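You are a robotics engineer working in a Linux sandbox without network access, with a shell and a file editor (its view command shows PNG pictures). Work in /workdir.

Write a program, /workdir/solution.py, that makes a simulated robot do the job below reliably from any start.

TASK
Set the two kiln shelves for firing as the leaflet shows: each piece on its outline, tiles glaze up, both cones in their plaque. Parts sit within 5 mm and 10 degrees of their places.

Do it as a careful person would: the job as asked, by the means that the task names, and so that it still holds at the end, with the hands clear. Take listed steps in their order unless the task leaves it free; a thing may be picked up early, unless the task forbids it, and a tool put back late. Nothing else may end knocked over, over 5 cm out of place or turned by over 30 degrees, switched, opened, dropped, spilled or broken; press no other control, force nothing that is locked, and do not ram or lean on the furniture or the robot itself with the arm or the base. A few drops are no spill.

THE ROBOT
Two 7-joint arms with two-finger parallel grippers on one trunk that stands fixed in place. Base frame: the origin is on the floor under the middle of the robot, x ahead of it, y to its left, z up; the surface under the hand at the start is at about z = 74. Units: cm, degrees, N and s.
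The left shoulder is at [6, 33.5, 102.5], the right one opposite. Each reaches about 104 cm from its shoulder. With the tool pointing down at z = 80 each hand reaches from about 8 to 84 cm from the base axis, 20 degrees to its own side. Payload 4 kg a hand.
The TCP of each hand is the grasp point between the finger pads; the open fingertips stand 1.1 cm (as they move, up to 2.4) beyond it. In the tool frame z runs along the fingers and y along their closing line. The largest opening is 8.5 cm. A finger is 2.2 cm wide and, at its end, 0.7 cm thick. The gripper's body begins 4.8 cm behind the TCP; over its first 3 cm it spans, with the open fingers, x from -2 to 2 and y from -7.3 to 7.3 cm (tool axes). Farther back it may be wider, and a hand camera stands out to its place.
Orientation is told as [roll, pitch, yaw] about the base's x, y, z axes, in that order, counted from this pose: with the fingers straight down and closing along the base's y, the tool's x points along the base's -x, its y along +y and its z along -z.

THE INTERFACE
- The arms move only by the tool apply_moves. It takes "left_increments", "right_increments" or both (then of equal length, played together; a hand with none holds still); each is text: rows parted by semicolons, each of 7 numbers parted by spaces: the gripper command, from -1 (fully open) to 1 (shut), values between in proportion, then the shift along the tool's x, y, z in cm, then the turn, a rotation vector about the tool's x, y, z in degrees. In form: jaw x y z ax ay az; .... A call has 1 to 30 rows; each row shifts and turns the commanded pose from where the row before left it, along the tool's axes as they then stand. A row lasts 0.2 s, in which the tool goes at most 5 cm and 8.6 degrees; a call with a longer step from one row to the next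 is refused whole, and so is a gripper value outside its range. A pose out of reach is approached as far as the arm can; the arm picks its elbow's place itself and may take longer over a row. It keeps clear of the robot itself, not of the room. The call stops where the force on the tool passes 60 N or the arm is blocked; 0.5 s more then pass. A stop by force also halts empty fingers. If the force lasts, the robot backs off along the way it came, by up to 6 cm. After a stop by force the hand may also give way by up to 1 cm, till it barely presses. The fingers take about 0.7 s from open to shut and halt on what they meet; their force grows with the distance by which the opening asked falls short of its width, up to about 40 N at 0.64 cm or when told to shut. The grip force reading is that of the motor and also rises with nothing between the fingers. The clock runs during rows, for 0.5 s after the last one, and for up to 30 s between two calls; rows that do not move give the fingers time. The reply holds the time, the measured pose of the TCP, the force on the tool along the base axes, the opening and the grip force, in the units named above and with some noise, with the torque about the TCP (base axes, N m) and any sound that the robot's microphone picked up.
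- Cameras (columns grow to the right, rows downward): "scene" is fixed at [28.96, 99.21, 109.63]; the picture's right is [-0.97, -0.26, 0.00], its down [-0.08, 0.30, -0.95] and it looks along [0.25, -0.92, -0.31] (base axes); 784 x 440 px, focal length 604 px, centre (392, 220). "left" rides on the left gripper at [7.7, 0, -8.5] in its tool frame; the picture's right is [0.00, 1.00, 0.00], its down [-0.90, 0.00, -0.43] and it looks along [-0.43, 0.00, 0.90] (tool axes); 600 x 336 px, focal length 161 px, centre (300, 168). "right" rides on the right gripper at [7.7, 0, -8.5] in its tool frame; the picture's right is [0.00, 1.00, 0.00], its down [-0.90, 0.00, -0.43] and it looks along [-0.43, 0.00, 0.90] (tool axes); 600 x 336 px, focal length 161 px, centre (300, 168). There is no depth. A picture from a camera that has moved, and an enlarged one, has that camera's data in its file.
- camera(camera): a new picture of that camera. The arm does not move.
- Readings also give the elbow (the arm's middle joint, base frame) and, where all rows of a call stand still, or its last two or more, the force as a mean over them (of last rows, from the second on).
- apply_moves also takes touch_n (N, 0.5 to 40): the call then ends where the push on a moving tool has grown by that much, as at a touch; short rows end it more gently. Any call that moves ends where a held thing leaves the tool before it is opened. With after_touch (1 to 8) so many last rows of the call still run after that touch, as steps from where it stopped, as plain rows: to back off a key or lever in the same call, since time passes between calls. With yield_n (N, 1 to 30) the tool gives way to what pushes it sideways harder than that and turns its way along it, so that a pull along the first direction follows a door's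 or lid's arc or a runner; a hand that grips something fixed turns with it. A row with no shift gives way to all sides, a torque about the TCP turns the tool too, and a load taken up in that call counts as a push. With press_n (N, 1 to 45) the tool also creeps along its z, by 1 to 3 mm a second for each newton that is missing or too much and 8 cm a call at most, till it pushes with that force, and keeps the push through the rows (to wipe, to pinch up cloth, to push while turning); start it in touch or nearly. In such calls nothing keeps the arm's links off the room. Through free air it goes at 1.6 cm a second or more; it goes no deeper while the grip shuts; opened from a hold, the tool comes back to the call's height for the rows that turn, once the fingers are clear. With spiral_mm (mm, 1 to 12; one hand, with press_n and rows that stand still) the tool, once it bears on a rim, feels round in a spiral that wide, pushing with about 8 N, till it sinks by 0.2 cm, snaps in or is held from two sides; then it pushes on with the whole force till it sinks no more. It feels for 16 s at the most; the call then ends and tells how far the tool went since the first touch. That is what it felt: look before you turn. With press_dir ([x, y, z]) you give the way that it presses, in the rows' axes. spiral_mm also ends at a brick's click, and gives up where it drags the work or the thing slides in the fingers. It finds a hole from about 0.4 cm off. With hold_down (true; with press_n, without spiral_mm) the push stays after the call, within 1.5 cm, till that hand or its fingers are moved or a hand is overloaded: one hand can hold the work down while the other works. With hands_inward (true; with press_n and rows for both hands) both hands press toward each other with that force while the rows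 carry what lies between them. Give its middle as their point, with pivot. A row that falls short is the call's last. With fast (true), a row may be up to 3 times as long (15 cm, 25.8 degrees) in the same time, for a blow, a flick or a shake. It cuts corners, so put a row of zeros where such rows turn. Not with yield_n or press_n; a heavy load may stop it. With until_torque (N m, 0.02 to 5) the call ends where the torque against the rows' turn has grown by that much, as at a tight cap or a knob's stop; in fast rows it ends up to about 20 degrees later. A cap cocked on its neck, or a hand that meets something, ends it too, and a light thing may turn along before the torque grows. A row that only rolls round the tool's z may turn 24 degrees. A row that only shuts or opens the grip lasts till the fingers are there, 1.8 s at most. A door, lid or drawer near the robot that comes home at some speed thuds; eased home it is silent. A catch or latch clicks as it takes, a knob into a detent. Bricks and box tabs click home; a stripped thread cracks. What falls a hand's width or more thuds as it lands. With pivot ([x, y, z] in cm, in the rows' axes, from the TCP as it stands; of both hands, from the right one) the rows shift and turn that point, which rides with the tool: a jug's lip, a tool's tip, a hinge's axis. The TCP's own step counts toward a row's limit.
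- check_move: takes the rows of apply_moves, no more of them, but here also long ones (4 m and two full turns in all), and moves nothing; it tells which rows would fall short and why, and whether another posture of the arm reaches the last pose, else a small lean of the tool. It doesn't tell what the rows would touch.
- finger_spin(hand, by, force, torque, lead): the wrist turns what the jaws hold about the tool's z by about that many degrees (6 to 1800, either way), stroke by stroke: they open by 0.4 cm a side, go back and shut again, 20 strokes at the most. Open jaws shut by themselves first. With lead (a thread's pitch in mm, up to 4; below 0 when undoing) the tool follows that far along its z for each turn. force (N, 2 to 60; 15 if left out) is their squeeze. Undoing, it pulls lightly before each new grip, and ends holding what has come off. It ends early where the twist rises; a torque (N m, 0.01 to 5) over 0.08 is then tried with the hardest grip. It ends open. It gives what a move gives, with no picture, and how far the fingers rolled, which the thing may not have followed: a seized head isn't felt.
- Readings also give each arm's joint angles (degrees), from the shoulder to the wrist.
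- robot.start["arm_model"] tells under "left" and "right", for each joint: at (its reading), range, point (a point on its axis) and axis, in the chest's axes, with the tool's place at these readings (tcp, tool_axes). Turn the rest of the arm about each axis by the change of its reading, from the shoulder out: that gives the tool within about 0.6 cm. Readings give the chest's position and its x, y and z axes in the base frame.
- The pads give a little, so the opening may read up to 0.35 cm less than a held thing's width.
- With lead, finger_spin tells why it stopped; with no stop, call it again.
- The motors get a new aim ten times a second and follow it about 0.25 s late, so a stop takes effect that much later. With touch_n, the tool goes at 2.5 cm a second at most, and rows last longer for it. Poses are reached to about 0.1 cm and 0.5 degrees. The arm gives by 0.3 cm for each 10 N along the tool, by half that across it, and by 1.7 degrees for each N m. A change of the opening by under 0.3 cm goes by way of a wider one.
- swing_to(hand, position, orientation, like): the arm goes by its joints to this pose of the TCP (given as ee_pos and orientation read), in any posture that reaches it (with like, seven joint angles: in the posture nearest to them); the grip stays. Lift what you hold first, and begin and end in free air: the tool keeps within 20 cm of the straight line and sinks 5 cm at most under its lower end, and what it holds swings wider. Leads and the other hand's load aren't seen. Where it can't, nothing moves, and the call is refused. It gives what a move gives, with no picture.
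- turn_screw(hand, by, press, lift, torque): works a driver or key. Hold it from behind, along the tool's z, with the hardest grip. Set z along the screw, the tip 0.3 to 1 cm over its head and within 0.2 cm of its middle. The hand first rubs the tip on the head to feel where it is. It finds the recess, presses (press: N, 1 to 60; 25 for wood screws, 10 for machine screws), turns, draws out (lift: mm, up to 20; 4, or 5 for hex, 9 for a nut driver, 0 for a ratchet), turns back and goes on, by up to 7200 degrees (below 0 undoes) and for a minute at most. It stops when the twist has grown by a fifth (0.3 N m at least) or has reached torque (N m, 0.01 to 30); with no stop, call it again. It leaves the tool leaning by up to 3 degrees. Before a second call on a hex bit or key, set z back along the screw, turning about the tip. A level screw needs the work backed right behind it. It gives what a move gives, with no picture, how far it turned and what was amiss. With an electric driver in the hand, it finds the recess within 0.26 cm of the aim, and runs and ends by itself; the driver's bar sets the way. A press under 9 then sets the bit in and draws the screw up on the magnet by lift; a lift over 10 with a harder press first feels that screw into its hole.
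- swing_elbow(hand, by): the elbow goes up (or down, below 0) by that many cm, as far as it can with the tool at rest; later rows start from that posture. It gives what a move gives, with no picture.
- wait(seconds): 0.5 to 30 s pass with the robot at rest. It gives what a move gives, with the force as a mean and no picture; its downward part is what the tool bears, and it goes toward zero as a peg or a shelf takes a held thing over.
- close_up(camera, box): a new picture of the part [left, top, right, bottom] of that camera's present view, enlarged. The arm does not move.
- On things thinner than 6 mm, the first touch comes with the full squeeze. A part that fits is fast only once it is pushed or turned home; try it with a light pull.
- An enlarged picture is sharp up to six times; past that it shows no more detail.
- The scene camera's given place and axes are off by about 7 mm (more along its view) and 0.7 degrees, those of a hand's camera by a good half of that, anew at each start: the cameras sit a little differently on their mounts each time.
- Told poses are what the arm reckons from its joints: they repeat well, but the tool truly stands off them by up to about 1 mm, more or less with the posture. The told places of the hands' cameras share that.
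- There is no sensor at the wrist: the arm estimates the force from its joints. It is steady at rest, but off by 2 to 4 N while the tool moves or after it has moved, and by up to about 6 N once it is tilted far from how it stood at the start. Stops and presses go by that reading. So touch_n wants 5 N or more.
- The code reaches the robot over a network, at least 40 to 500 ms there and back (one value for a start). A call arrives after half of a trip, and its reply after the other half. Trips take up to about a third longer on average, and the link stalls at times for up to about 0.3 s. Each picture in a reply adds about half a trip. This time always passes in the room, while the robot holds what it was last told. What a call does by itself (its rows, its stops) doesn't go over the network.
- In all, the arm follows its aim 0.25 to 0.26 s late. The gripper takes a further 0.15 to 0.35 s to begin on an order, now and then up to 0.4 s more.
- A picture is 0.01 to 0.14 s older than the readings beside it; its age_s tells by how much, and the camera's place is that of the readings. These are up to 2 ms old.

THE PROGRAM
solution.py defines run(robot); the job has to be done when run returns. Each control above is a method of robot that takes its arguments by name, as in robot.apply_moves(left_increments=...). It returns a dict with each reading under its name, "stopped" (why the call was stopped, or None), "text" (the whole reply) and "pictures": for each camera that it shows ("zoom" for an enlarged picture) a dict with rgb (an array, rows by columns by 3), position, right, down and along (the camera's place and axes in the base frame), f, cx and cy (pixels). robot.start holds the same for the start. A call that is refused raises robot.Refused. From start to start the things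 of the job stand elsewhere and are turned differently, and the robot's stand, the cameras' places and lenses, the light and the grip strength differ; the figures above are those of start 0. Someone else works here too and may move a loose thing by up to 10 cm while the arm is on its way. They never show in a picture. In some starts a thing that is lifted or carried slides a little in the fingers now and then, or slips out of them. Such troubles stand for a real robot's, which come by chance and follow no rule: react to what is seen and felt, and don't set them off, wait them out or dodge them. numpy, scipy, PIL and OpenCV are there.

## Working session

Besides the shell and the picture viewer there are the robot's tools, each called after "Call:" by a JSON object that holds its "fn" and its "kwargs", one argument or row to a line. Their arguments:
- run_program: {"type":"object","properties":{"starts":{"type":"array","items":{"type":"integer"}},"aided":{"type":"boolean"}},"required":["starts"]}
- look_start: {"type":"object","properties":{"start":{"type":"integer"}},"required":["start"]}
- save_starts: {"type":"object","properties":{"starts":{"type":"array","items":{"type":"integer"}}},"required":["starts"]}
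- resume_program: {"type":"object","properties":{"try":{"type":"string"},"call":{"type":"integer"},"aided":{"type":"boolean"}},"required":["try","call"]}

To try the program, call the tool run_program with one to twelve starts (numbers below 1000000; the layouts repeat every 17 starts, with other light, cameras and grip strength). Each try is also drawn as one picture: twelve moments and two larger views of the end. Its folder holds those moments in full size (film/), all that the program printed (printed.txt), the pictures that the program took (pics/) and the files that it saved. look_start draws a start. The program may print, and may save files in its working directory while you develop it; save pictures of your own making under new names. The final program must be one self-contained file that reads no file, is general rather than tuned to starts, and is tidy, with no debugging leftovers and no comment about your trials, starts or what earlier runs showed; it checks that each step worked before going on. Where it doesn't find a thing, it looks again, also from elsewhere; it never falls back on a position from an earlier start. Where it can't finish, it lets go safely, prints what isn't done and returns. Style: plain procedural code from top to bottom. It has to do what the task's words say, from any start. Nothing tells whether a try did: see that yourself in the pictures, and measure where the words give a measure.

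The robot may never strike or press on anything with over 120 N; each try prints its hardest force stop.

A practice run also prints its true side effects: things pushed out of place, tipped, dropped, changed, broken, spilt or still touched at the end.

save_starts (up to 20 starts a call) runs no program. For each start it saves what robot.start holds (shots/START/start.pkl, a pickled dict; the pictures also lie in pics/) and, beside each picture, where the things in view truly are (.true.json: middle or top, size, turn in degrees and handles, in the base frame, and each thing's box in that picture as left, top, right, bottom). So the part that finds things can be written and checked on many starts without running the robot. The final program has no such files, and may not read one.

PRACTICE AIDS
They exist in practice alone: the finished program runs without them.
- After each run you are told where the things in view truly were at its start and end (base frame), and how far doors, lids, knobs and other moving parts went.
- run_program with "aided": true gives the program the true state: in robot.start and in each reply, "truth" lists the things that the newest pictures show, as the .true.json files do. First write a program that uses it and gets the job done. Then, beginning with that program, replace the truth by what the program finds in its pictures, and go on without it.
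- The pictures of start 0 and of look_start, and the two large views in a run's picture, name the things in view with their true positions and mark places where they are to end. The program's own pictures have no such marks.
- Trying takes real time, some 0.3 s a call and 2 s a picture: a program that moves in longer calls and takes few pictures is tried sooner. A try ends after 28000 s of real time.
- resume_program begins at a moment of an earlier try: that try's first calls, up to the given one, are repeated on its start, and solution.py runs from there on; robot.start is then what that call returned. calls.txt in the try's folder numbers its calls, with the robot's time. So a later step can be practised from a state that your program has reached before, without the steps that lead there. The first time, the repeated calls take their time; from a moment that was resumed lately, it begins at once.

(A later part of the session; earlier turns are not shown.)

View /workdir/my/m.png

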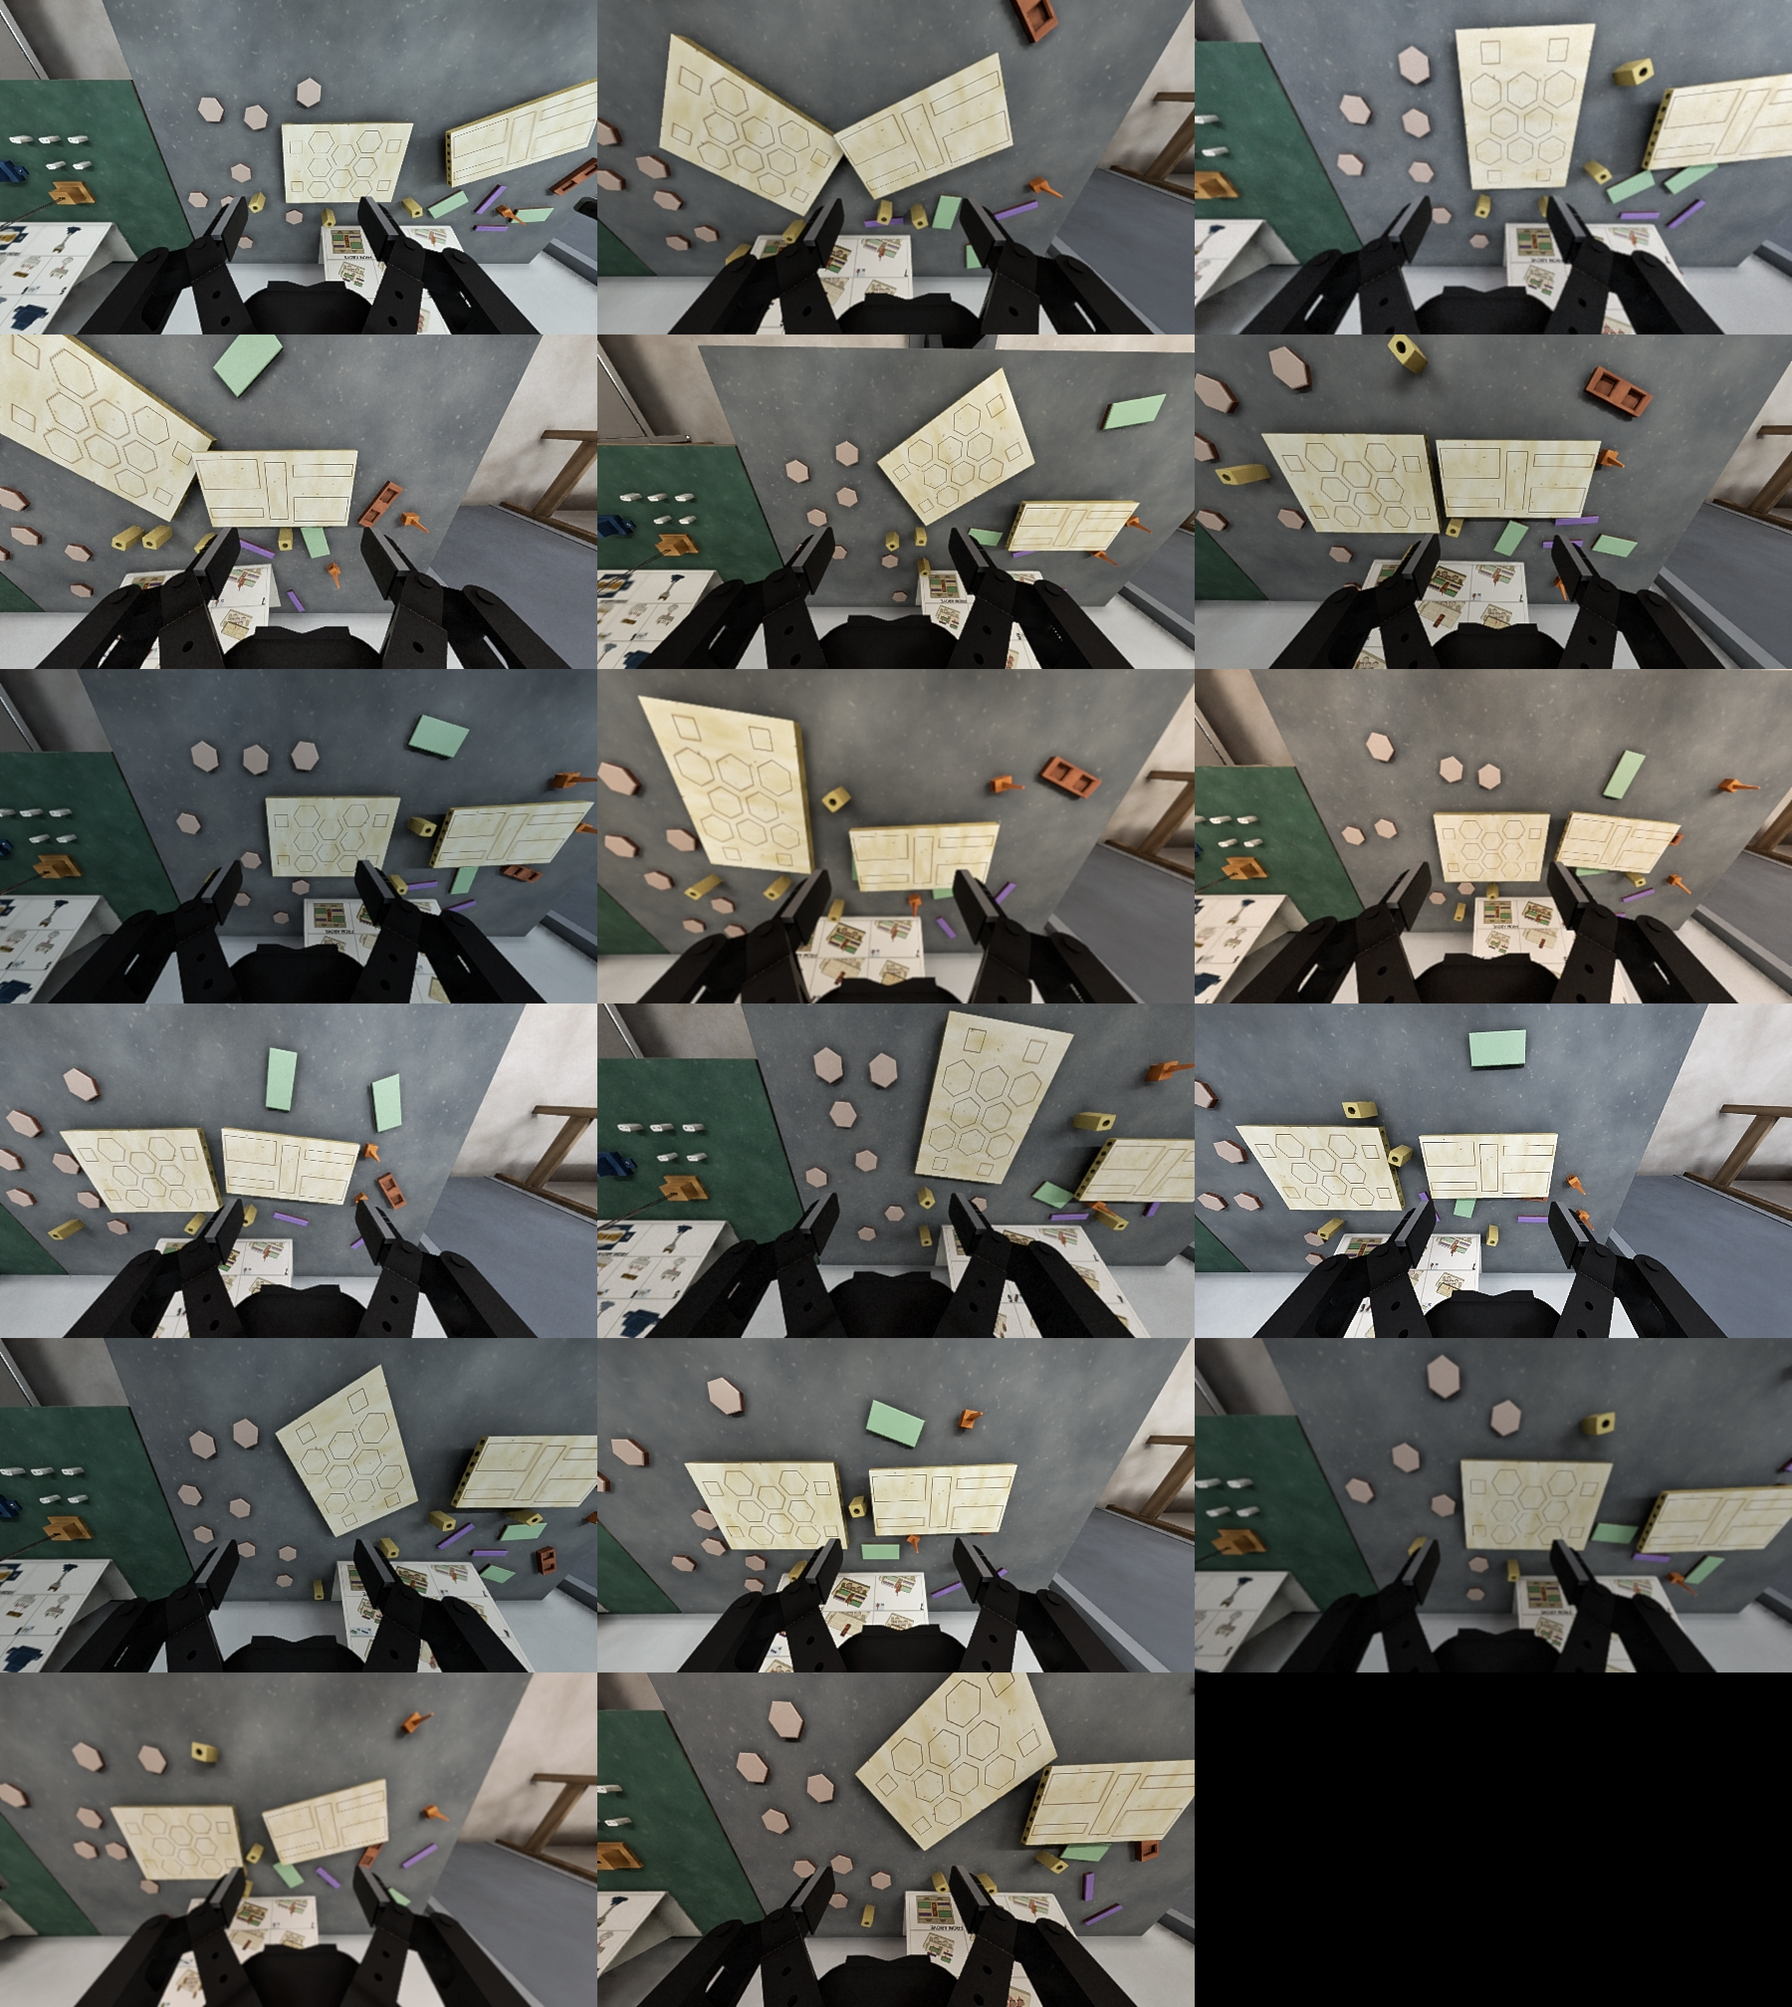

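```bash
cd /workdir; cat > lib0.py <<'E'
import numpy as np
from scipy.spatial.transform import Rotation as Rot
R0=np.diag([-1.,1,-1])
S={}
def pose(h):
    r=S['r']
    return np.array(r[h+'_ee_pos']), Rot.from_euler('xyz',r[h+'_orientation'],degrees=True).as_matrix()@R0
def rows_to(h,p,R,jaw,n=None,step=4):
    p0,Ra=pose(h);p=np.array(p,float)
    rv=Rot.from_matrix(Ra.T@R).as_rotvec(degrees=True)
    n=n or int(max(1,np.ceil(np.linalg.norm(p-p0)/step),np.ceil(np.linalg.norm(rv)/8)))
    rows=[];Rc=Ra
    for i in range(n):
        d=Rc.T@(p-p0)/n
        rows.append(' '.join('%.4f'%v for v in [jaw,*d,*(rv/n)]))
        Rc=Rc@Rot.from_rotvec(rv/n,degrees=True).as_matrix()
    return ';'.join(rows)
def go(robot,h,p,R,jaw=-1,step=4,n=None,**kw):
    S['r']=r=robot.apply_moves(**{h+'_increments':rows_to(h,p,R,jaw,n=n,step=step)},**kw)
    print(h,r[h+'_ee_pos'],r[h+'_orientation'],r[h+'_joint angles'],'F',r[h+'_contact_force'],'T',r[h+'_wrist_torque'],'gap',r[h+'_finger_gap'],r[h+'_grasp_force'],r['stopped'],[l for l in r['text'].split('\n') if 'reach' in l or 'sound' in l])
    return r
def E(r,p,y): return Rot.from_euler('xyz',[r,p,y],degrees=True).as_matrix()@R0
def proj(pic,P):
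    d=np.asarray(P,float)-pic['position']
    z=d@pic['along']
    return np.stack([pic['cx']+pic['f']*(d@pic['right'])/z,pic['cy']+pic['f']*(d@pic['down'])/z],-1)
def zoom(robot,cam,pic,P,w):
    u,v=proj(pic,P);H,W=pic['rgb'].shape[:2];h=w*H/W
    u=np.clip(u,w/2,W-w/2);v=np.clip(v,h/2,H-h/2)
    return robot.close_up(camera=cam,box=[int(u-w/2),int(v-h/2),int(u+w/2),int(v+h/2)])['pictures']['zoom']
def cam(robot,h): return robot.camera(camera=h)['pictures'][h]
E
cat lib0.py > solution.py; cat >> solution.py <<'E'
def run(robot):
    S['r']=robot.start
    sc=robot.start['pictures']['scene']
    zoom(robot,'scene',sc,[49,47.5,77],130)
    zoom(robot,'scene',sc,[63.5,52,75],150)
    zoom(robot,'scene',sc,[72,33,77],130)
    go(robot,'left',[26,20,95],E(0,0,0))
    go(robot,'left',[26,20,86],E(0,-35,0))
    p=cam(robot,'left')
    zoom(robot,'left',p,[50,23,76],200)
    go(robot,'left',[26,20,95],E(0,0,0))
    go(robot,'left',[50,23,92],E(0,0,0))
    go(robot,'left',[50,23,92],E(0,25,0))
    p=cam(robot,'left')
    zoom(robot,'left',p,[50,23,79],300)
    go(robot,'left',[58,50,86],E(0,10,0))
    p=cam(robot,'left')
    zoom(robot,'left',p,[63.5,52,75],150)
    zoom(robot,'left',p,[49,47.5,77],150)
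    go(robot,'right',[54,-14.5,92],E(0,20,0))
    p=cam(robot,'right')
    zoom(robot,'right',p,[58,-14.5,76],300)
E
```

```text
(no output)
```

Call:
{"fn": "run_program", "kwargs": {
  "starts": [0]
}}

```text
start 0: the program ran to its end; ended at 15 s after 19 calls; force stops 0; side effects: none; picture: runs/005_start0/film.png
truly, at the start (base frame, cm): bottom shelf middle [58.0, -14.5, 75.1], turned -89.0 degrees; upper shelf middle [49.9, 23.0, 78.2], turned -67.0 degrees; small hexagon middle [40.5, -23.6, 74.5], turned -2.0 degrees; small hexagon middle [69.3, -55.6, 74.5], turned 91.0 degrees; small hexagon middle [75.9, -27.3, 74.5], turned -124.0 degrees; small hexagon middle [45.8, -35.8, 74.5], turned -137.0 degrees; small hexagon middle [44.0, -45.9, 74.5], turned 149.0 degrees; small hexagon middle [60.3, -41.5, 74.5], turned 56.0 degrees; small hexagon middle [70.8, -46.4, 74.5], turned 178.0 degrees; small hexagon middle [87.4, -44.4, 74.5], turned 101.0 degrees; shelf prop middle [68.7, -37.6, 76.5], turned 119.0 degrees; shelf prop middle [75.1, -0.7, 76.5], turned -137.0 degrees; shelf prop middle [74.5, -17.0, 76.5], turned -29.0 degrees; shelf prop middle [70.5, 6.8, 76.5], turned -159.0 degrees; small oblong middle [75.1, 46.4, 74.5], turned 95.0 degrees; short liner middle [80.7, 36.8, 74.5], turned -92.0 degrees
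truly, at the end (base frame, cm): bottom shelf middle [58.0, -14.5, 75.1], turned -89.0 degrees; upper shelf middle [49.9, 23.0, 78.2], turned -67.0 degrees; small hexagon middle [40.5, -23.6, 74.5], turned -2.0 degrees; small hexagon middle [69.3, -55.6, 74.5], turned 91.0 degrees; small hexagon middle [75.9, -27.3, 74.5], turned -124.0 degrees; small hexagon middle [45.8, -35.8, 74.5], turned -137.0 degrees; small hexagon middle [44.0, -45.9, 74.5], turned 149.0 degrees; small hexagon middle [60.3, -41.5, 74.5], turned 56.0 degrees; small hexagon middle [70.8, -46.4, 74.5], turned 178.0 degrees; small hexagon middle [87.4, -44.4, 74.5], turned 101.0 degrees; shelf prop middle [68.7, -37.6, 76.5], turned 119.0 degrees; shelf prop middle [75.1, -0.7, 76.5], turned -137.0 degrees; shelf prop middle [74.5, -17.0, 76.5], turned -29.0 degrees; shelf prop middle [70.5, 6.8, 76.5], turned -159.0 degrees; small oblong middle [75.1, 46.4, 74.5], turned 95.0 degrees; short liner middle [80.7, 36.8, 74.5], turned -92.0 degrees
left [25.99, 20.02, 95.04] [0.0, -0.1, 0.1] [-7.5, -1.5, -38.7, 127.3, -1.1, 53.8, 149.3] F [0.9, 0.3, -0.2] T [0.02, 0.17, 0.1] gap 8.53 0.1 None []
left [25.98, 19.95, 90.21] [-0.1, -18.8, 0.1] [-13.4, -5.1, -59.0, 144.9, 21.0, 26.0, 115.8] F [1.7, 0.2, 0.2] T [0.09, 0.19, 0.08] gap 8.53 0.0 None ['left hand out of reach, approached as far as the arm can: row 3 (row 3: joint 4 at its end (1 is at the shoulder); short by 0.6 cm and 2.0 degrees)']
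left [26.05, 19.98, 95.03] [-0.3, 0.0, -0.2] [-9.1, -1.5, -39.9, 127.3, -1.5, 53.7, 150.3] F [1.1, -0.1, 0.1] T [0.16, 0.15, 0.21] gap 8.53 0.1 None []
left [49.99, 23.08, 91.88] [0.3, 0.3, 0.2] [-6.5, 30.0, -28.7, 95.6, 16.6, 59.0, 152.1] F [0.8, 0.0, -0.2] T [-0.09, 0.14, 0.2] gap 8.53 0.0 None []
left [49.97, 23.02, 92.05] [0.0, 24.7, -0.1] [-4.0, 46.9, -28.3, 69.6, 11.9, 91.3, 157.4] F [0.7, 1.8, 1.1] T [-0.19, -0.19, 0.18] gap 8.53 0.1 None []
left [57.98, 49.99, 86.03] [-0.1, 10.1, -0.1] [-34.6, 55.3, -40.7, 66.1, 33.8, 80.3, 175.6] F [1.1, 1.5, 1.1] T [-0.23, -0.07, 0.31] gap 8.53 0.1 None []
right [54.03, -14.55, 92.11] [0.2, 20.0, -0.1] [-3.8, 59.8, -58.9, 57.6, 34.4, 98.4, 136.8] F [1.8, -0.4, -1.6] T [0.06, 0.38, -0.14] gap 8.53 0.1 None []
```

```bash
cd /workdir; cat > mont.py <<'E'
import sys,glob
from PIL import Image,ImageDraw
def mont(fs,out,cols=3,w=600,h=336):
    im=Image.new('RGB',(w*cols,h*((len(fs)+cols-1)//cols)))
    for j,f in enumerate(fs):
        a=Image.open(f).convert('RGB'); a=a.resize((w,int(a.size[1]*w/a.size[0]))) if a.size[0]!=w else a
        ImageDraw.Draw(a).text((2,2),f.split('/')[-1],fill=(255,0,255))
        im.paste(a,((j%cols)*w,(j//cols)*h))
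    im.save(out)
if __name__=='__main__':
    cols=int(sys.argv[1]);w=int(sys.argv[2])
    mont(sys.argv[3:],'my/m.png',cols,w,int(w*0.562))
E
python3 mont.py 2 700 runs/005_start0/pics/*zoom.png
```

```text
(no output)
```

View /workdir/my/m.png

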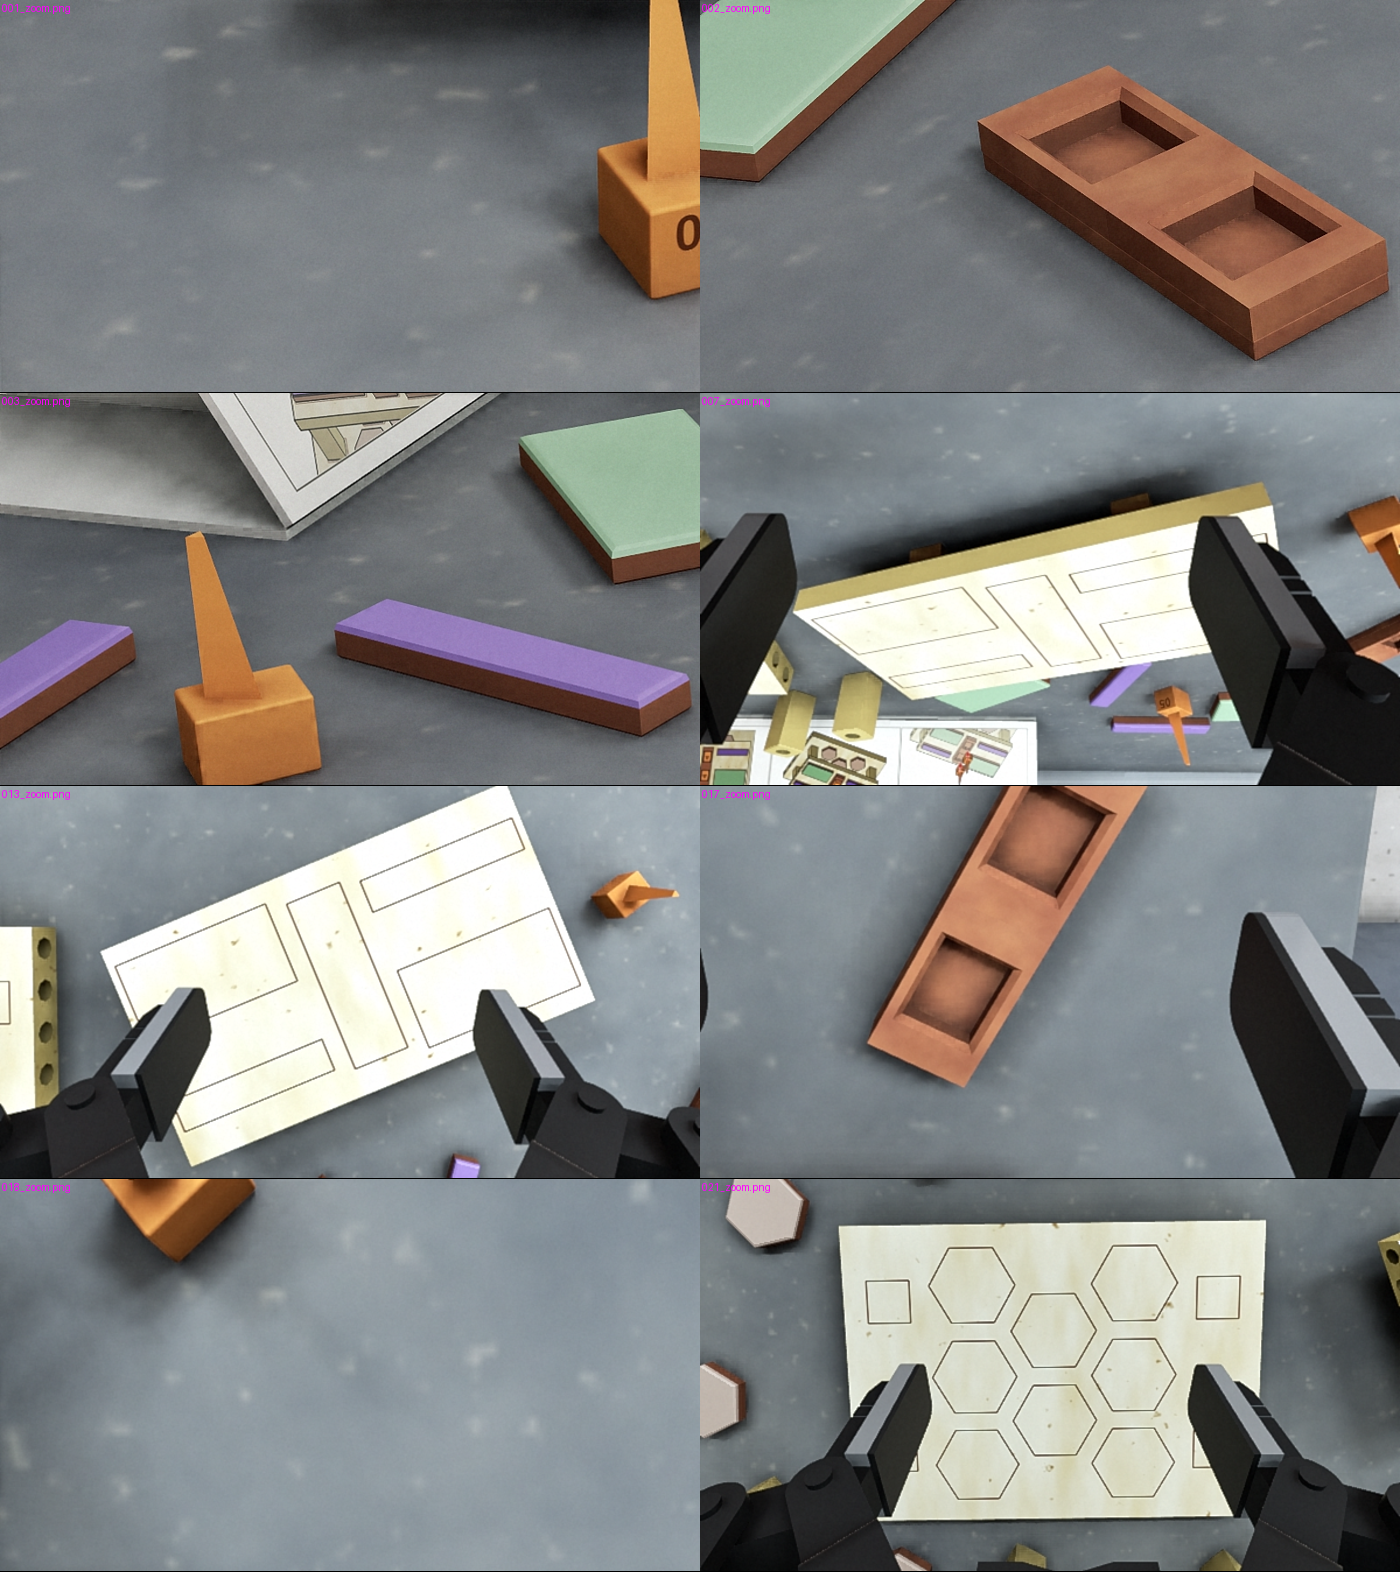

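```bash
cd /workdir; cat lib0.py > solution.py; cat >> solution.py <<'E'
def rep(r):
    for h in ('left','right'):
        print('  ',h,r[h+'_ee_pos'],r[h+'_orientation'],r[h+'_joint angles'],'F',r[h+'_contact_force'],'T',r[h+'_wrist_torque'],'gap',r[h+'_finger_gap'])
    print('  ',r['clock'],r['stopped'],[l for l in r['text'].split('\n') if not l.startswith(('left_','right_','chest','clock')) and 'allow' not in l],[ (t['centre'],t['yaw'],t['tilt']) for t in r.get('truth',[]) if t['name']=='upper shelf'])
def go2(robot,tl,tr,jaw,n,**kw):
    S['r']=r=robot.apply_moves(left_increments=rows_to('left',*tl,jaw,n=n),right_increments=rows_to('right',*tr,jaw,n=n),**kw)
    rep(r);return r
def rowsw(h,dp,dyaw,n,jaw):
    p,R=pose(h);rows=[]
    for i in range(n):
        d=R.T@np.array(dp)/n;w=R.T@np.array([0,0,dyaw])/n
        rows.append(' '.join('%.4f'%v for v in [jaw,*d,*w]))
        R=R@Rot.from_rotvec(w,degrees=True).as_matrix()
    return ';'.join(rows)
def carry(robot,dp,dyaw,n,jaw,**kw):
    pl,_=pose('left');pr,Rr=pose('right')
    piv=Rr.T@(pl-pr)/2
    S['r']=r=robot.apply_moves(left_increments=rowsw('left',dp,dyaw,n,jaw),right_increments=rowsw('right',dp,dyaw,n,jaw),pivot=[float(v) for v in piv],hands_inward=True,**kw)
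    rep(r)
def run(robot):
    S['r']=robot.start
    c=np.array([49.9,23.0,0]);a=np.radians(-67);u=np.array([np.cos(a),np.sin(a),0]);Z=np.array([0,0,1.])
    jaw=-0.3
    yl=113;yr=113
    go(robot,'left',c-u*16+Z*95,E(0,0,yl),jaw)
    go(robot,'right',c+u*16+Z*95,E(0,0,yr),jaw)
    go2(robot,(c-u*16+Z*78.8,E(0,0,yl)),(c+u*16+Z*78.8,E(0,0,yr)),jaw,8)
    cam(robot,'left');cam(robot,'right');cam(robot,'scene')
    carry(robot,[0,0,0],0,10,jaw,press_n=20)
    S['r']=robot.wait(seconds=1);rep(S['r'])
    carry(robot,[0,0,3],0,6,jaw,press_n=20)
    cam(robot,'scene')
    S['r']=robot.wait(seconds=2);rep(S['r'])
    carry(robot,[0,0,4],0,6,jaw,press_n=20)
    cam(robot,'scene');cam(robot,'left');cam(robot,'right')
    carry(robot,[8.1,-37.5,0],-22,25,jaw,press_n=20)
    cam(robot,'scene');cam(robot,'left');cam(robot,'right')
    carry(robot,[-8.1,37.5,0],22,25,jaw,press_n=20)
    carry(robot,[0,0,-8],0,16,jaw,press_n=20,touch_n=8)
    cam(robot,'scene')
E
```

```text
(no output)
```

Call:
{"fn": "run_program", "kwargs": {
  "starts": [0],
  "aided": true
}}

```text
start 0: the program ran to its end; ended at 31 s after 22 calls; force stops 0; side effects: none; picture: runs/006_start0/film.png
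truly, at the start (base frame, cm): bottom shelf middle [58.0, -14.5, 75.1], turned -89.0 degrees; upper shelf middle [49.9, 23.0, 78.2], turned -67.0 degrees; small hexagon middle [40.5, -23.6, 74.5], turned -2.0 degrees; small hexagon middle [69.3, -55.6, 74.5], turned 91.0 degrees; small hexagon middle [75.9, -27.3, 74.5], turned -124.0 degrees; small hexagon middle [45.8, -35.8, 74.5], turned -137.0 degrees; small hexagon middle [44.0, -45.9, 74.5], turned 149.0 degrees; small hexagon middle [60.3, -41.5, 74.5], turned 56.0 degrees; small hexagon middle [70.8, -46.4, 74.5], turned 178.0 degrees; small hexagon middle [87.4, -44.4, 74.5], turned 101.0 degrees; shelf prop middle [68.7, -37.6, 76.5], turned 119.0 degrees; shelf prop middle [75.1, -0.7, 76.5], turned -137.0 degrees; shelf prop middle [74.5, -17.0, 76.5], turned -29.0 degrees; shelf prop middle [70.5, 6.8, 76.5], turned -159.0 degrees; small oblong middle [75.1, 46.4, 74.5], turned 95.0 degrees; short liner middle [80.7, 36.8, 74.5], turned -92.0 degrees
truly, at the end (base frame, cm): bottom shelf middle [58.0, -14.5, 75.1], turned -89.0 degrees; upper shelf middle [49.9, 23.0, 78.2], turned -67.0 degrees; small hexagon middle [40.5, -23.6, 74.5], turned -2.0 degrees; small hexagon middle [69.3, -55.6, 74.5], turned 91.0 degrees; small hexagon middle [75.9, -27.3, 74.5], turned -124.0 degrees; small hexagon middle [45.8, -35.8, 74.5], turned -137.0 degrees; small hexagon middle [44.0, -45.9, 74.5], turned 149.0 degrees; small hexagon middle [60.3, -41.5, 74.5], turned 56.0 degrees; small hexagon middle [70.8, -46.4, 74.5], turned 178.0 degrees; small hexagon middle [87.4, -44.4, 74.5], turned 101.0 degrees; shelf prop middle [68.7, -37.6, 76.5], turned 119.0 degrees; shelf prop middle [75.1, -0.7, 76.5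], turned -137.0 degrees; shelf prop middle [74.5, -17.0, 76.5], turned -29.0 degrees; shelf prop middle [70.5, 6.8, 76.5], turned -159.0 degrees; small oblong middle [75.1, 46.4, 74.5], turned 95.0 degrees; short liner middle [80.7, 36.8, 74.5], turned -92.0 degrees
.07] gap 5.52
   right [51.02, 4.54, 100.12] [-0.5, -0.4, 71.8] [16.8, 70.8, -108.5, 55.1, 84.3, 115.3, 175.5] F [1.9, -1.6, -1.9] T [0.17, 0.3, 0.03] gap 5.52
   13.9 None [] [([49.9, 23.0, 78.2], -67.0, 0)]
   left [45.51, 29.25, 97.05] [0.2, 0.0, 113.1] [-0.6, 16.9, -7.5, 101.3, 2.3, 62.1, 59.3] F [0.2, 0.2, 0.3] T [0.07, -0.15, 0.1] gap 5.52
   right [51.03, 4.53, 100.09] [-0.4, -0.4, 71.8] [17.4, 72.2, -111.8, 55.2, 87.4, 117.3, 175.3] F [1.4, -0.2, -1.8] T [-0.01, 0.24, -0.01] gap 5.52
   16.7 None [] [([49.9, 23.0, 78.2], -67.0, 0)]
   left [45.8, 28.05, 98.54] [0.2, 0.0, 113.1] [0.7, 16.5, -7.9, 98.8, 2.4, 65.0, 57.6] F [0.6, 1.2, 0.6] T [-0.28, 0.01, -0.09] gap 5.52
   right [50.63, 5.24, 100.81] [-0.4, -0.4, 71.4] [18.6, 71.3, -111.4, 53.6, 87.1, 117.5, 175.0] F [1.9, 0.6, -0.9] T [-0.05, 0.33, -0.05] gap 5.52
   17.7 None ['right hand out of reach, approached as far as the arm can: row 2 (row 2: joint 6, 7 at its end (1 is at the shoulder); short by 0.5 cm and 0.0 degrees)'] [([49.9, 23.0, 78.2], -67.0, 0)]
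   left [58.25, -11.36, 99.3] [0.1, 1.3, 93.3] [39.7, 67.6, -11.7, 1.1, 10.5, 110.5, 46.4] F [2.4, 7.2, 0.5] T [-0.61, 0.24, 0.27] gap 5.52
   right [53.66, -24.26, 100.31] [0.3, -0.9, 50.9] [-23.2, 71.5, -115.4, 80.2, 74.1, 116.1, 165.8] F [-0.2, -4.9, -2.4] T [0.33, 0.25, -0.22] gap 5.52
   23.5 None ['left hand out of reach, approached as far as the arm can: row 23 (row 23: joint 4 at its end (1 is at the shoulder); short by 0.2 cm and 0.0 degrees)'] [([49.9, 23.0, 78.2], -67.0, 0)]
   left [47.65, 26.54, 99.82] [-0.3, 0.0, 114.8] [1.9, 18.2, -9.2, 93.9, 3.2, 67.8, 53.4] F [0.6, -0.4, -0.5] T [0.16, 0.17, 0.05] gap 5.52
   right [47.79, 11.99, 99.71] [-0.3, -0.3, 73.0] [27.0, 68.1, -98.6, 46.3, 79.6, 110.7, 176.2] F [0.5, 0.1, 1.3] T [-0.24, 0.08, -0.1] gap 5.52
   29.6 None ['right hand out of reach, approached as far as the arm can: row 25 (row 25: joint 6, 7 at its end (1 is at the shoulder); short by 0.9 cm and 1.0 degrees)'] [([49.9, 23.0, 78.2], -67.0, 0)]
   left [47.62, 25.97, 99.28] [-0.3, -0.1, 114.8] [2.7, 18.7, -9.3, 94.4, 3.5, 67.0, 52.3] F [1.3, -0.2, 1.5] T [0.15, 0.05, 0.06] gap 5.52
   right [47.82, 11.94, 99.73] [-0.4, -0.3, 72.9] [27.0, 68.0, -98.6, 46.2, 79.6, 110.8, 176.2] F [1.1, -0.6, 0.1] T [-0.16, 0.19, -0.14] gap 5.52
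   30.4 None ['right hand out of reach, approached as far as the arm can: row 1 (row 1: joint 7 at its end (1 is at the shoulder); short by 0.5 cm and 0.0 degrees)'] [([49.9, 23.0, 78.2], -67.0, 0)]
```

```bash
cd /workdir; head -8 runs/006_start0/printed.txt | cut -c1-330; ls -la --time-style=full-iso runs/006_start0 runs/006_start0/pics | head -20
cat > kin0.py <<'E'
import pickle,numpy as np
from scipy.spatial.transform import Rotation as Rot
d=pickle.load(open('shots/0/start.pkl','rb'))
R0=np.diag([-1.,1,-1])
def E(r,p,y): return Rot.from_euler('xyz',[r,p,y],degrees=True).as_matrix()@R0
def fk(h,q):
    m=d['arm_model'][h];R=np.eye(3);t=np.array(d['chest position']);ax=[];pt=[]
    for a,p,q0,qi in zip(m['axis'],m['point'],m['at'],q):
        a=np.array(a)/np.linalg.norm(a);p=np.array(p)
        ax.append(R@a);pt.append(R@p+t)
        Ri=Rot.from_rotvec(a*(qi-q0),degrees=True).as_matrix()
        t=t+R@(p-Ri@p);R=R@Ri
    return R@m['tcp']+t,R@np.array(m['tool_axes']).T,np.array(ax),np.array(pt)
def track(h,q,p1,R1,n=20):
    q=np.array(q,float);p0,Ra,_,_=fk(h,q);rv=Rot.from_matrix(R1@Ra.T).as_rotvec()
    for s in list(np.arange(1,n+1)/n)+[1,1]:
        pt=p0+(np.array(p1)-p0)*s;Rt=Rot.from_rotvec(rv*s).as_matrix()@Ra
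        for k in range(2):
            p,R,ax,pts=fk(h,q)
            J=np.vstack([np.cross(ax,p-pts).T/100,ax.T])
            e=np.r_[(pt-p)/100,Rot.from_matrix(Rt@R.T).as_rotvec()]
            q+=np.degrees(J.T@np.linalg.solve(J@J.T+1e-5*np.eye(6),e))
    return q
if __name__=='__main__':
    q=d['left_joint angles']
    for p,e,act in [([26,20,95],(0,0,0),[-7.5, -1.5, -38.7, 127.3, -1.1, 53.8, 149.3]),([26,20,90.2],(0,-18.8,0),[-13.4, -5.1, -59.0, 144.9, 21.0, 26.0, 115.8]),([26,20,95],(0,0,0),[-9.1, -1.5, -39.9, 127.3, -1.5, 53.7, 150.3]),([50,23,92],(0,0,0),[-6.5, 30.0, -28.7, 95.6, 16.6, 59.0, 152.1]),([50,23,92],(0,25,0),[-4.0, 46.9, -28.3, 69.6, 11.9, 91.3, 157.4]),([58,50,86],(0,10,0),[-34.6, 55.3, -40.7, 66.1, 33.8, 80.3, 175.6])]:
        print(track('left',q,p,E(*e)).round(1),act);q=act
    print(track('right',d['right_joint angles'],[54,-14.5,92],E(0,20,0)).round(1),[-3.8, 59.8, -58.9, 57.6, 34.4, 98.4, 136.8])
    print(track('left',d['left_joint angles'],[43.65,37.73,95],E(0,0,113)).round(1))
E
python3 kin0.py
```

```text
left [43.68, 37.69, 94.98] [0.2, 0.1, 113.3] [-11.1, 16.2, -4.7, 106.6, 1.3, 57.5, 72.6] F [0.8, 0.0, 1.1] T [0.15, -0.03, 0.13] gap 5.52 0.1 None []
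right [53.0, -4.07, 98.52] [0.0, -0.2, 71.3] [5.0, 74.5, -113.9, 66.2, 84.4, 117.5, 175.5] F [1.1, 0.6, -1.0] T [-0.1, 0.1, 0.08] gap 5.52 0.0 None ['right hand out of reach, approached as far as the arm can: row 10 (row 10: joint 6, 7 at its end (1 is at the shoulder); short by 1.2 cm and 4.0 degrees)']
   left [43.68, 37.76, 92.99] [0.3, 0.0, 113.1] [-11.1, 17.8, -4.6, 108.5, 1.6, 53.9, 72.6] F [-0.1, 0.1, 1.3] T [-0.13, -0.28, 0.09] gap 5.52
   right [52.96, -3.89, 98.21] [-0.5, -0.4, 71.8] [4.9, 74.7, -113.7, 67.1, 84.6, 117.0, 175.3] F [0.1, 0.9, -0.5] T [-0.18, 0.02, 0.1] gap 5.52
   7.5 None ['right hand out of reach, approached as far as the arm can: row 1 (row 1: joint 6, 7 at its end (1 is at the shoulder); short by 2.6 cm and 5.0 degrees)'] [([49.9, 23.0, 78.2], -67.0, 0)]
   left [44.76, 32.36, 93.6] [0.2, 0.0, 113.0] [-4.2, 18.4, -6.4, 106.5, 2.3, 55.4, 63.8] F [1.3, 0.3, 0.5] T [0.19, 0.02, -0.01] gap 5.52
   right [51.8, 1.38, 97.53] [-0.5, -0.4, 71.8] [11.4, 74.0, -110.2, 62.5, 84.8, 114.6, 174.0] F [3.0, -0.5, -0.1] T [0.02, 0.4, -0.04] gap 5.52
   10.5 None [] [([49.9, 23.0, 78.2], -67.0, 0)]
runs/006_start0:
total 1452
drwxr-xr-x 4 agent agent    4096 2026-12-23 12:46:11.973341864 +0000 .
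drwxr-xr-x 7 agent agent    4096 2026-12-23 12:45:33.953340260 +0000 ..
-rw-r--r-- 1 agent agent     400 1970-01-01 00:00:00.000000000 +0000 calls.txt
drwxr-xr-x 2 agent agent    4096 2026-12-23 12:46:11.965341863 +0000 film
-rw-r--r-- 1 agent agent 1453123 1970-01-01 00:00:00.000000000 +0000 film.png
drwxr-xr-x 2 agent agent    4096 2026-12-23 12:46:06.324824528 +0000 pics
-rw-r--r-- 1 agent agent    4236 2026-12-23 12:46:05.373221118 +0000 printed.txt
-rw-r--r-- 1 agent agent    3764 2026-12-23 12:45:33.961265540 +0000 solution.py

runs/006_start0/pics:
total 5652
drwxr-xr-x 2 agent agent   4096 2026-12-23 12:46:06.324824528 +0000 .
drwxr-xr-x 4 agent agent   4096 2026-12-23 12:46:11.973341864 +0000 ..
-rw-r--r-- 1 agent agent    187 1970-01-01 00:00:00.000000000 +0000 000_left.json
-rw-r--r-- 1 agent agent 283649 1970-01-01 00:00:00.000000000 +0000 000_left.png
-rw-r--r-- 1 agent agent    191 1970-01-01 00:00:00.000000000 +0000 000_right.json
-rw-r--r-- 1 agent agent 285811 1970-01-01 00:00:00.000000000 +0000 000_right.png
-rw-r--r-- 1 agent agent    197 1970-01-01 00:00:00.000000000 +0000 000_scene.json
[ -6.9  -1.4 -38.2 127.3  -1.   53.8 149.3] [-7.5, -1.5, -38.7, 127.3, -1.1, 53.8, 149.3]
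[ -9.5  -4.6 -55.8 144.9  22.5  26.3 114.2] [-13.4, -5.1, -59.0, 144.9, 21.0, 26.0, 115.8]
[ -9.6  -1.3 -40.7 127.3  -1.1  53.8 149.5] [-9.1, -1.5, -39.9, 127.3, -1.5, 53.7, 150.3]
[ -7.9  30.2 -30.7  95.8  17.5  58.9 151.4] [-6.5, 30.0, -28.7, 95.6, 16.6, 59.0, 152.1]
[ -3.7  47.2 -27.8  69.2  11.6  91.6 157.5] [-4.0, 46.9, -28.3, 69.6, 11.9, 91.3, 157.4]
[-28.3  51.4 -25.   66.7  21.7  76.2 183. ] [-34.6, 55.3, -40.7, 66.1, 33.8, 80.3, 175.6]
[ -3.8  60.1 -59.5  57.7  35.   98.5 136.5] [-3.8, 59.8, -58.9, 57.6, 34.4, 98.4, 136.8]
[-10.4  16.   -3.8 106.8   1.2  57.3  73. ]
```

```bash
cd /workdir; sed -i 's/yl=113;yr=113/yl=113;yr=-67/' solution.py
```

```text
(no output)
```

Call:
{"fn": "run_program", "kwargs": {
  "starts": [0],
  "aided": true
}}

```text
start 0: the program ran to its end; ended at 34 s after 22 calls; force stops 0; side effects: none; picture: runs/007_start0/film.png
truly, at the start (base frame, cm): bottom shelf middle [58.0, -14.5, 75.1], turned -89.0 degrees; upper shelf middle [49.9, 23.0, 78.2], turned -67.0 degrees; small hexagon middle [40.5, -23.6, 74.5], turned -2.0 degrees; small hexagon middle [69.3, -55.6, 74.5], turned 91.0 degrees; small hexagon middle [75.9, -27.3, 74.5], turned -124.0 degrees; small hexagon middle [45.8, -35.8, 74.5], turned -137.0 degrees; small hexagon middle [44.0, -45.9, 74.5], turned 149.0 degrees; small hexagon middle [60.3, -41.5, 74.5], turned 56.0 degrees; small hexagon middle [70.8, -46.4, 74.5], turned 178.0 degrees; small hexagon middle [87.4, -44.4, 74.5], turned 101.0 degrees; shelf prop middle [68.7, -37.6, 76.5], turned 119.0 degrees; shelf prop middle [75.1, -0.7, 76.5], turned -137.0 degrees; shelf prop middle [74.5, -17.0, 76.5], turned -29.0 degrees; shelf prop middle [70.5, 6.8, 76.5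], turned -159.0 degrees; small oblong middle [75.1, 46.4, 74.5], turned 95.0 degrees; short liner middle [80.7, 36.8, 74.5], turned -92.0 degrees
truly, at the end (base frame, cm): bottom shelf middle [58.0, -14.5, 75.1], turned -89.0 degrees; upper shelf middle [46.6, 21.0, 74.7], turned -64.0 degrees; small hexagon middle [40.5, -23.6, 74.5], turned -2.0 degrees; small hexagon middle [75.9, -27.3, 74.5], turned -124.0 degrees; small hexagon middle [45.8, -35.8, 74.5], turned -137.0 degrees; small hexagon middle [44.0, -45.9, 74.5], turned 149.0 degrees; small hexagon middle [87.4, -44.4, 74.5], turned 101.0 degrees; shelf prop middle [68.7, -37.6, 76.5], turned 119.0 degrees; shelf prop middle [75.1, -0.7, 76.5], turned -137.0 degrees; shelf prop middle [74.5, -17.0, 76.5], turned -29.0 degrees; shelf prop middle [70.5, 6.8, 76.5], turned -159.0 degrees; small oblong middle [75.1, 46.4, 74.5], turned 95.0 degrees; short liner middle [80.7, 36.8, 74.5], turned -92.0 degrees; witness cone middle [40.4, 53.3, 77.1], turned -154.0 degrees; small oblong middle [71.1, 18.9, 74.5], turned -48.0 degrees; short liner middle [69.4, 30.8, 74.5], turned 166.0 degrees
0.1, -0.6, -67.0] [27.0, 66.4, -37.3, 52.1, 36.4, 71.2, 55.4] F [6.8, -18.0, 2.7] T [0.06, 0.22, 0.42] gap 5.55
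   13.6 None [] [([50.0, 22.8, 78.2], -67.0, 0)]
   left [44.05, 36.51, 81.46] [0.3, -0.7, 113.2] [-7.5, 30.6, -3.4, 116.4, 4.2, 33.7, 67.9] F [-6.6, 17.2, -3.7] T [0.4, -0.07, 0.04] gap 5.55
   right [56.14, 8.79, 81.24] [-0.2, -0.9, -67.0] [27.2, 64.6, -37.5, 51.0, 35.7, 74.0, 56.1] F [9.0, -19.7, -4.8] T [0.18, 0.26, 0.49] gap 5.52
   15.4 None [] [([50.0, 22.6, 80.8], -67.0, 1)]
   left [44.06, 36.51, 81.46] [0.3, -0.6, 113.2] [-7.6, 30.6, -3.5, 116.4, 4.1, 33.6, 68.0] F [-6.4, 17.7, -3.5] T [0.24, -0.09, 0.04] gap 5.55
   right [56.13, 8.78, 81.34] [-0.2, -0.9, -67.0] [27.2, 64.6, -37.5, 50.9, 35.6, 74.1, 56.1] F [8.6, -18.6, -5.6] T [0.05, 0.2, 0.47] gap 5.52
   18.1 None [] [([50.1, 22.6, 80.9], -67.0, 0)]
   left [44.18, 36.51, 85.53] [0.3, -0.7, 113.2] [-8.2, 25.8, -4.3, 113.8, 3.7, 40.9, 68.4] F [-7.1, 20.0, -2.2] T [-0.2, -0.07, 0.12] gap 5.55
   right [56.22, 8.79, 85.37] [-0.1, -0.9, -67.0] [27.6, 62.1, -37.9, 48.2, 34.4, 78.6, 57.4] F [7.6, -19.2, -4.5] T [0.06, 0.16, 0.35] gap 5.52
   19.9 None [] [([50.2, 22.6, 84.9], -67.0, 1)]
   left [56.81, 0.41, 85.84] [0.1, -1.2, 90.5] [28.3, 50.3, -10.2, 64.2, 9.6, 66.9, 50.7] F [-0.6, 11.6, -2.6] T [0.23, -0.1, -0.19] gap 5.52
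   right [58.16, -29.72, 85.22] [-0.4, -0.6, -88.4] [-16.1, 45.4, -35.2, 85.1, 29.1, 59.2, 65.2] F [1.1, -10.6, -2.0] T [-0.17, 0.17, 0.35] gap 5.52
   26.0 None [] [([56.1, -14.7, 82.3], -88.0, 47)]
   left [43.17, 36.0, 85.32] [0.5, -0.7, 112.2] [-9.8, 25.4, -7.3, 115.5, 5.6, 40.1, 66.8] F [-5.8, 12.0, -3.0] T [0.18, -0.12, -0.2] gap 5.52
   right [56.67, 9.07, 85.4] [0.0, -1.5, -66.6] [29.4, 62.1, -34.0, 46.2, 31.6, 78.9, 59.4] F [7.6, -12.6, -5.2] T [-0.25, 0.13, 0.39] gap 5.48
   32.1 None [] [([48.6, 22.0, 82.1], -64.0, 48)]
   left [43.1, 35.9, 83.5] [0.6, -1.0, 111.7] [-9.1, 27.6, -6.9, 116.7, 6.6, 36.9, 66.0] F [0.5, 0.1, 0.2] T [-0.11, 0.09, 0.09] gap 5.52
   right [56.6, 9.14, 83.66] [0.2, -1.8, -66.3] [29.5, 62.8, -33.3, 47.9, 32.0, 76.5, 59.0] F [1.9, -0.1, -0.8] T [-0.09, 0.33, 0.01] gap 5.52
   33.7 stopped in row 6 (left hand): the force on the tool changed by as much as was asked; the commanded pose now lies on the row's line, as far along as the tool got ["stopped in row 6 (left hand): the force on the tool changed by as much as was asked; the commanded pose now lies on the row's line, as far along as the tool got"] [([46.6, 21.0, 74.8], -64.0, 0)]
```

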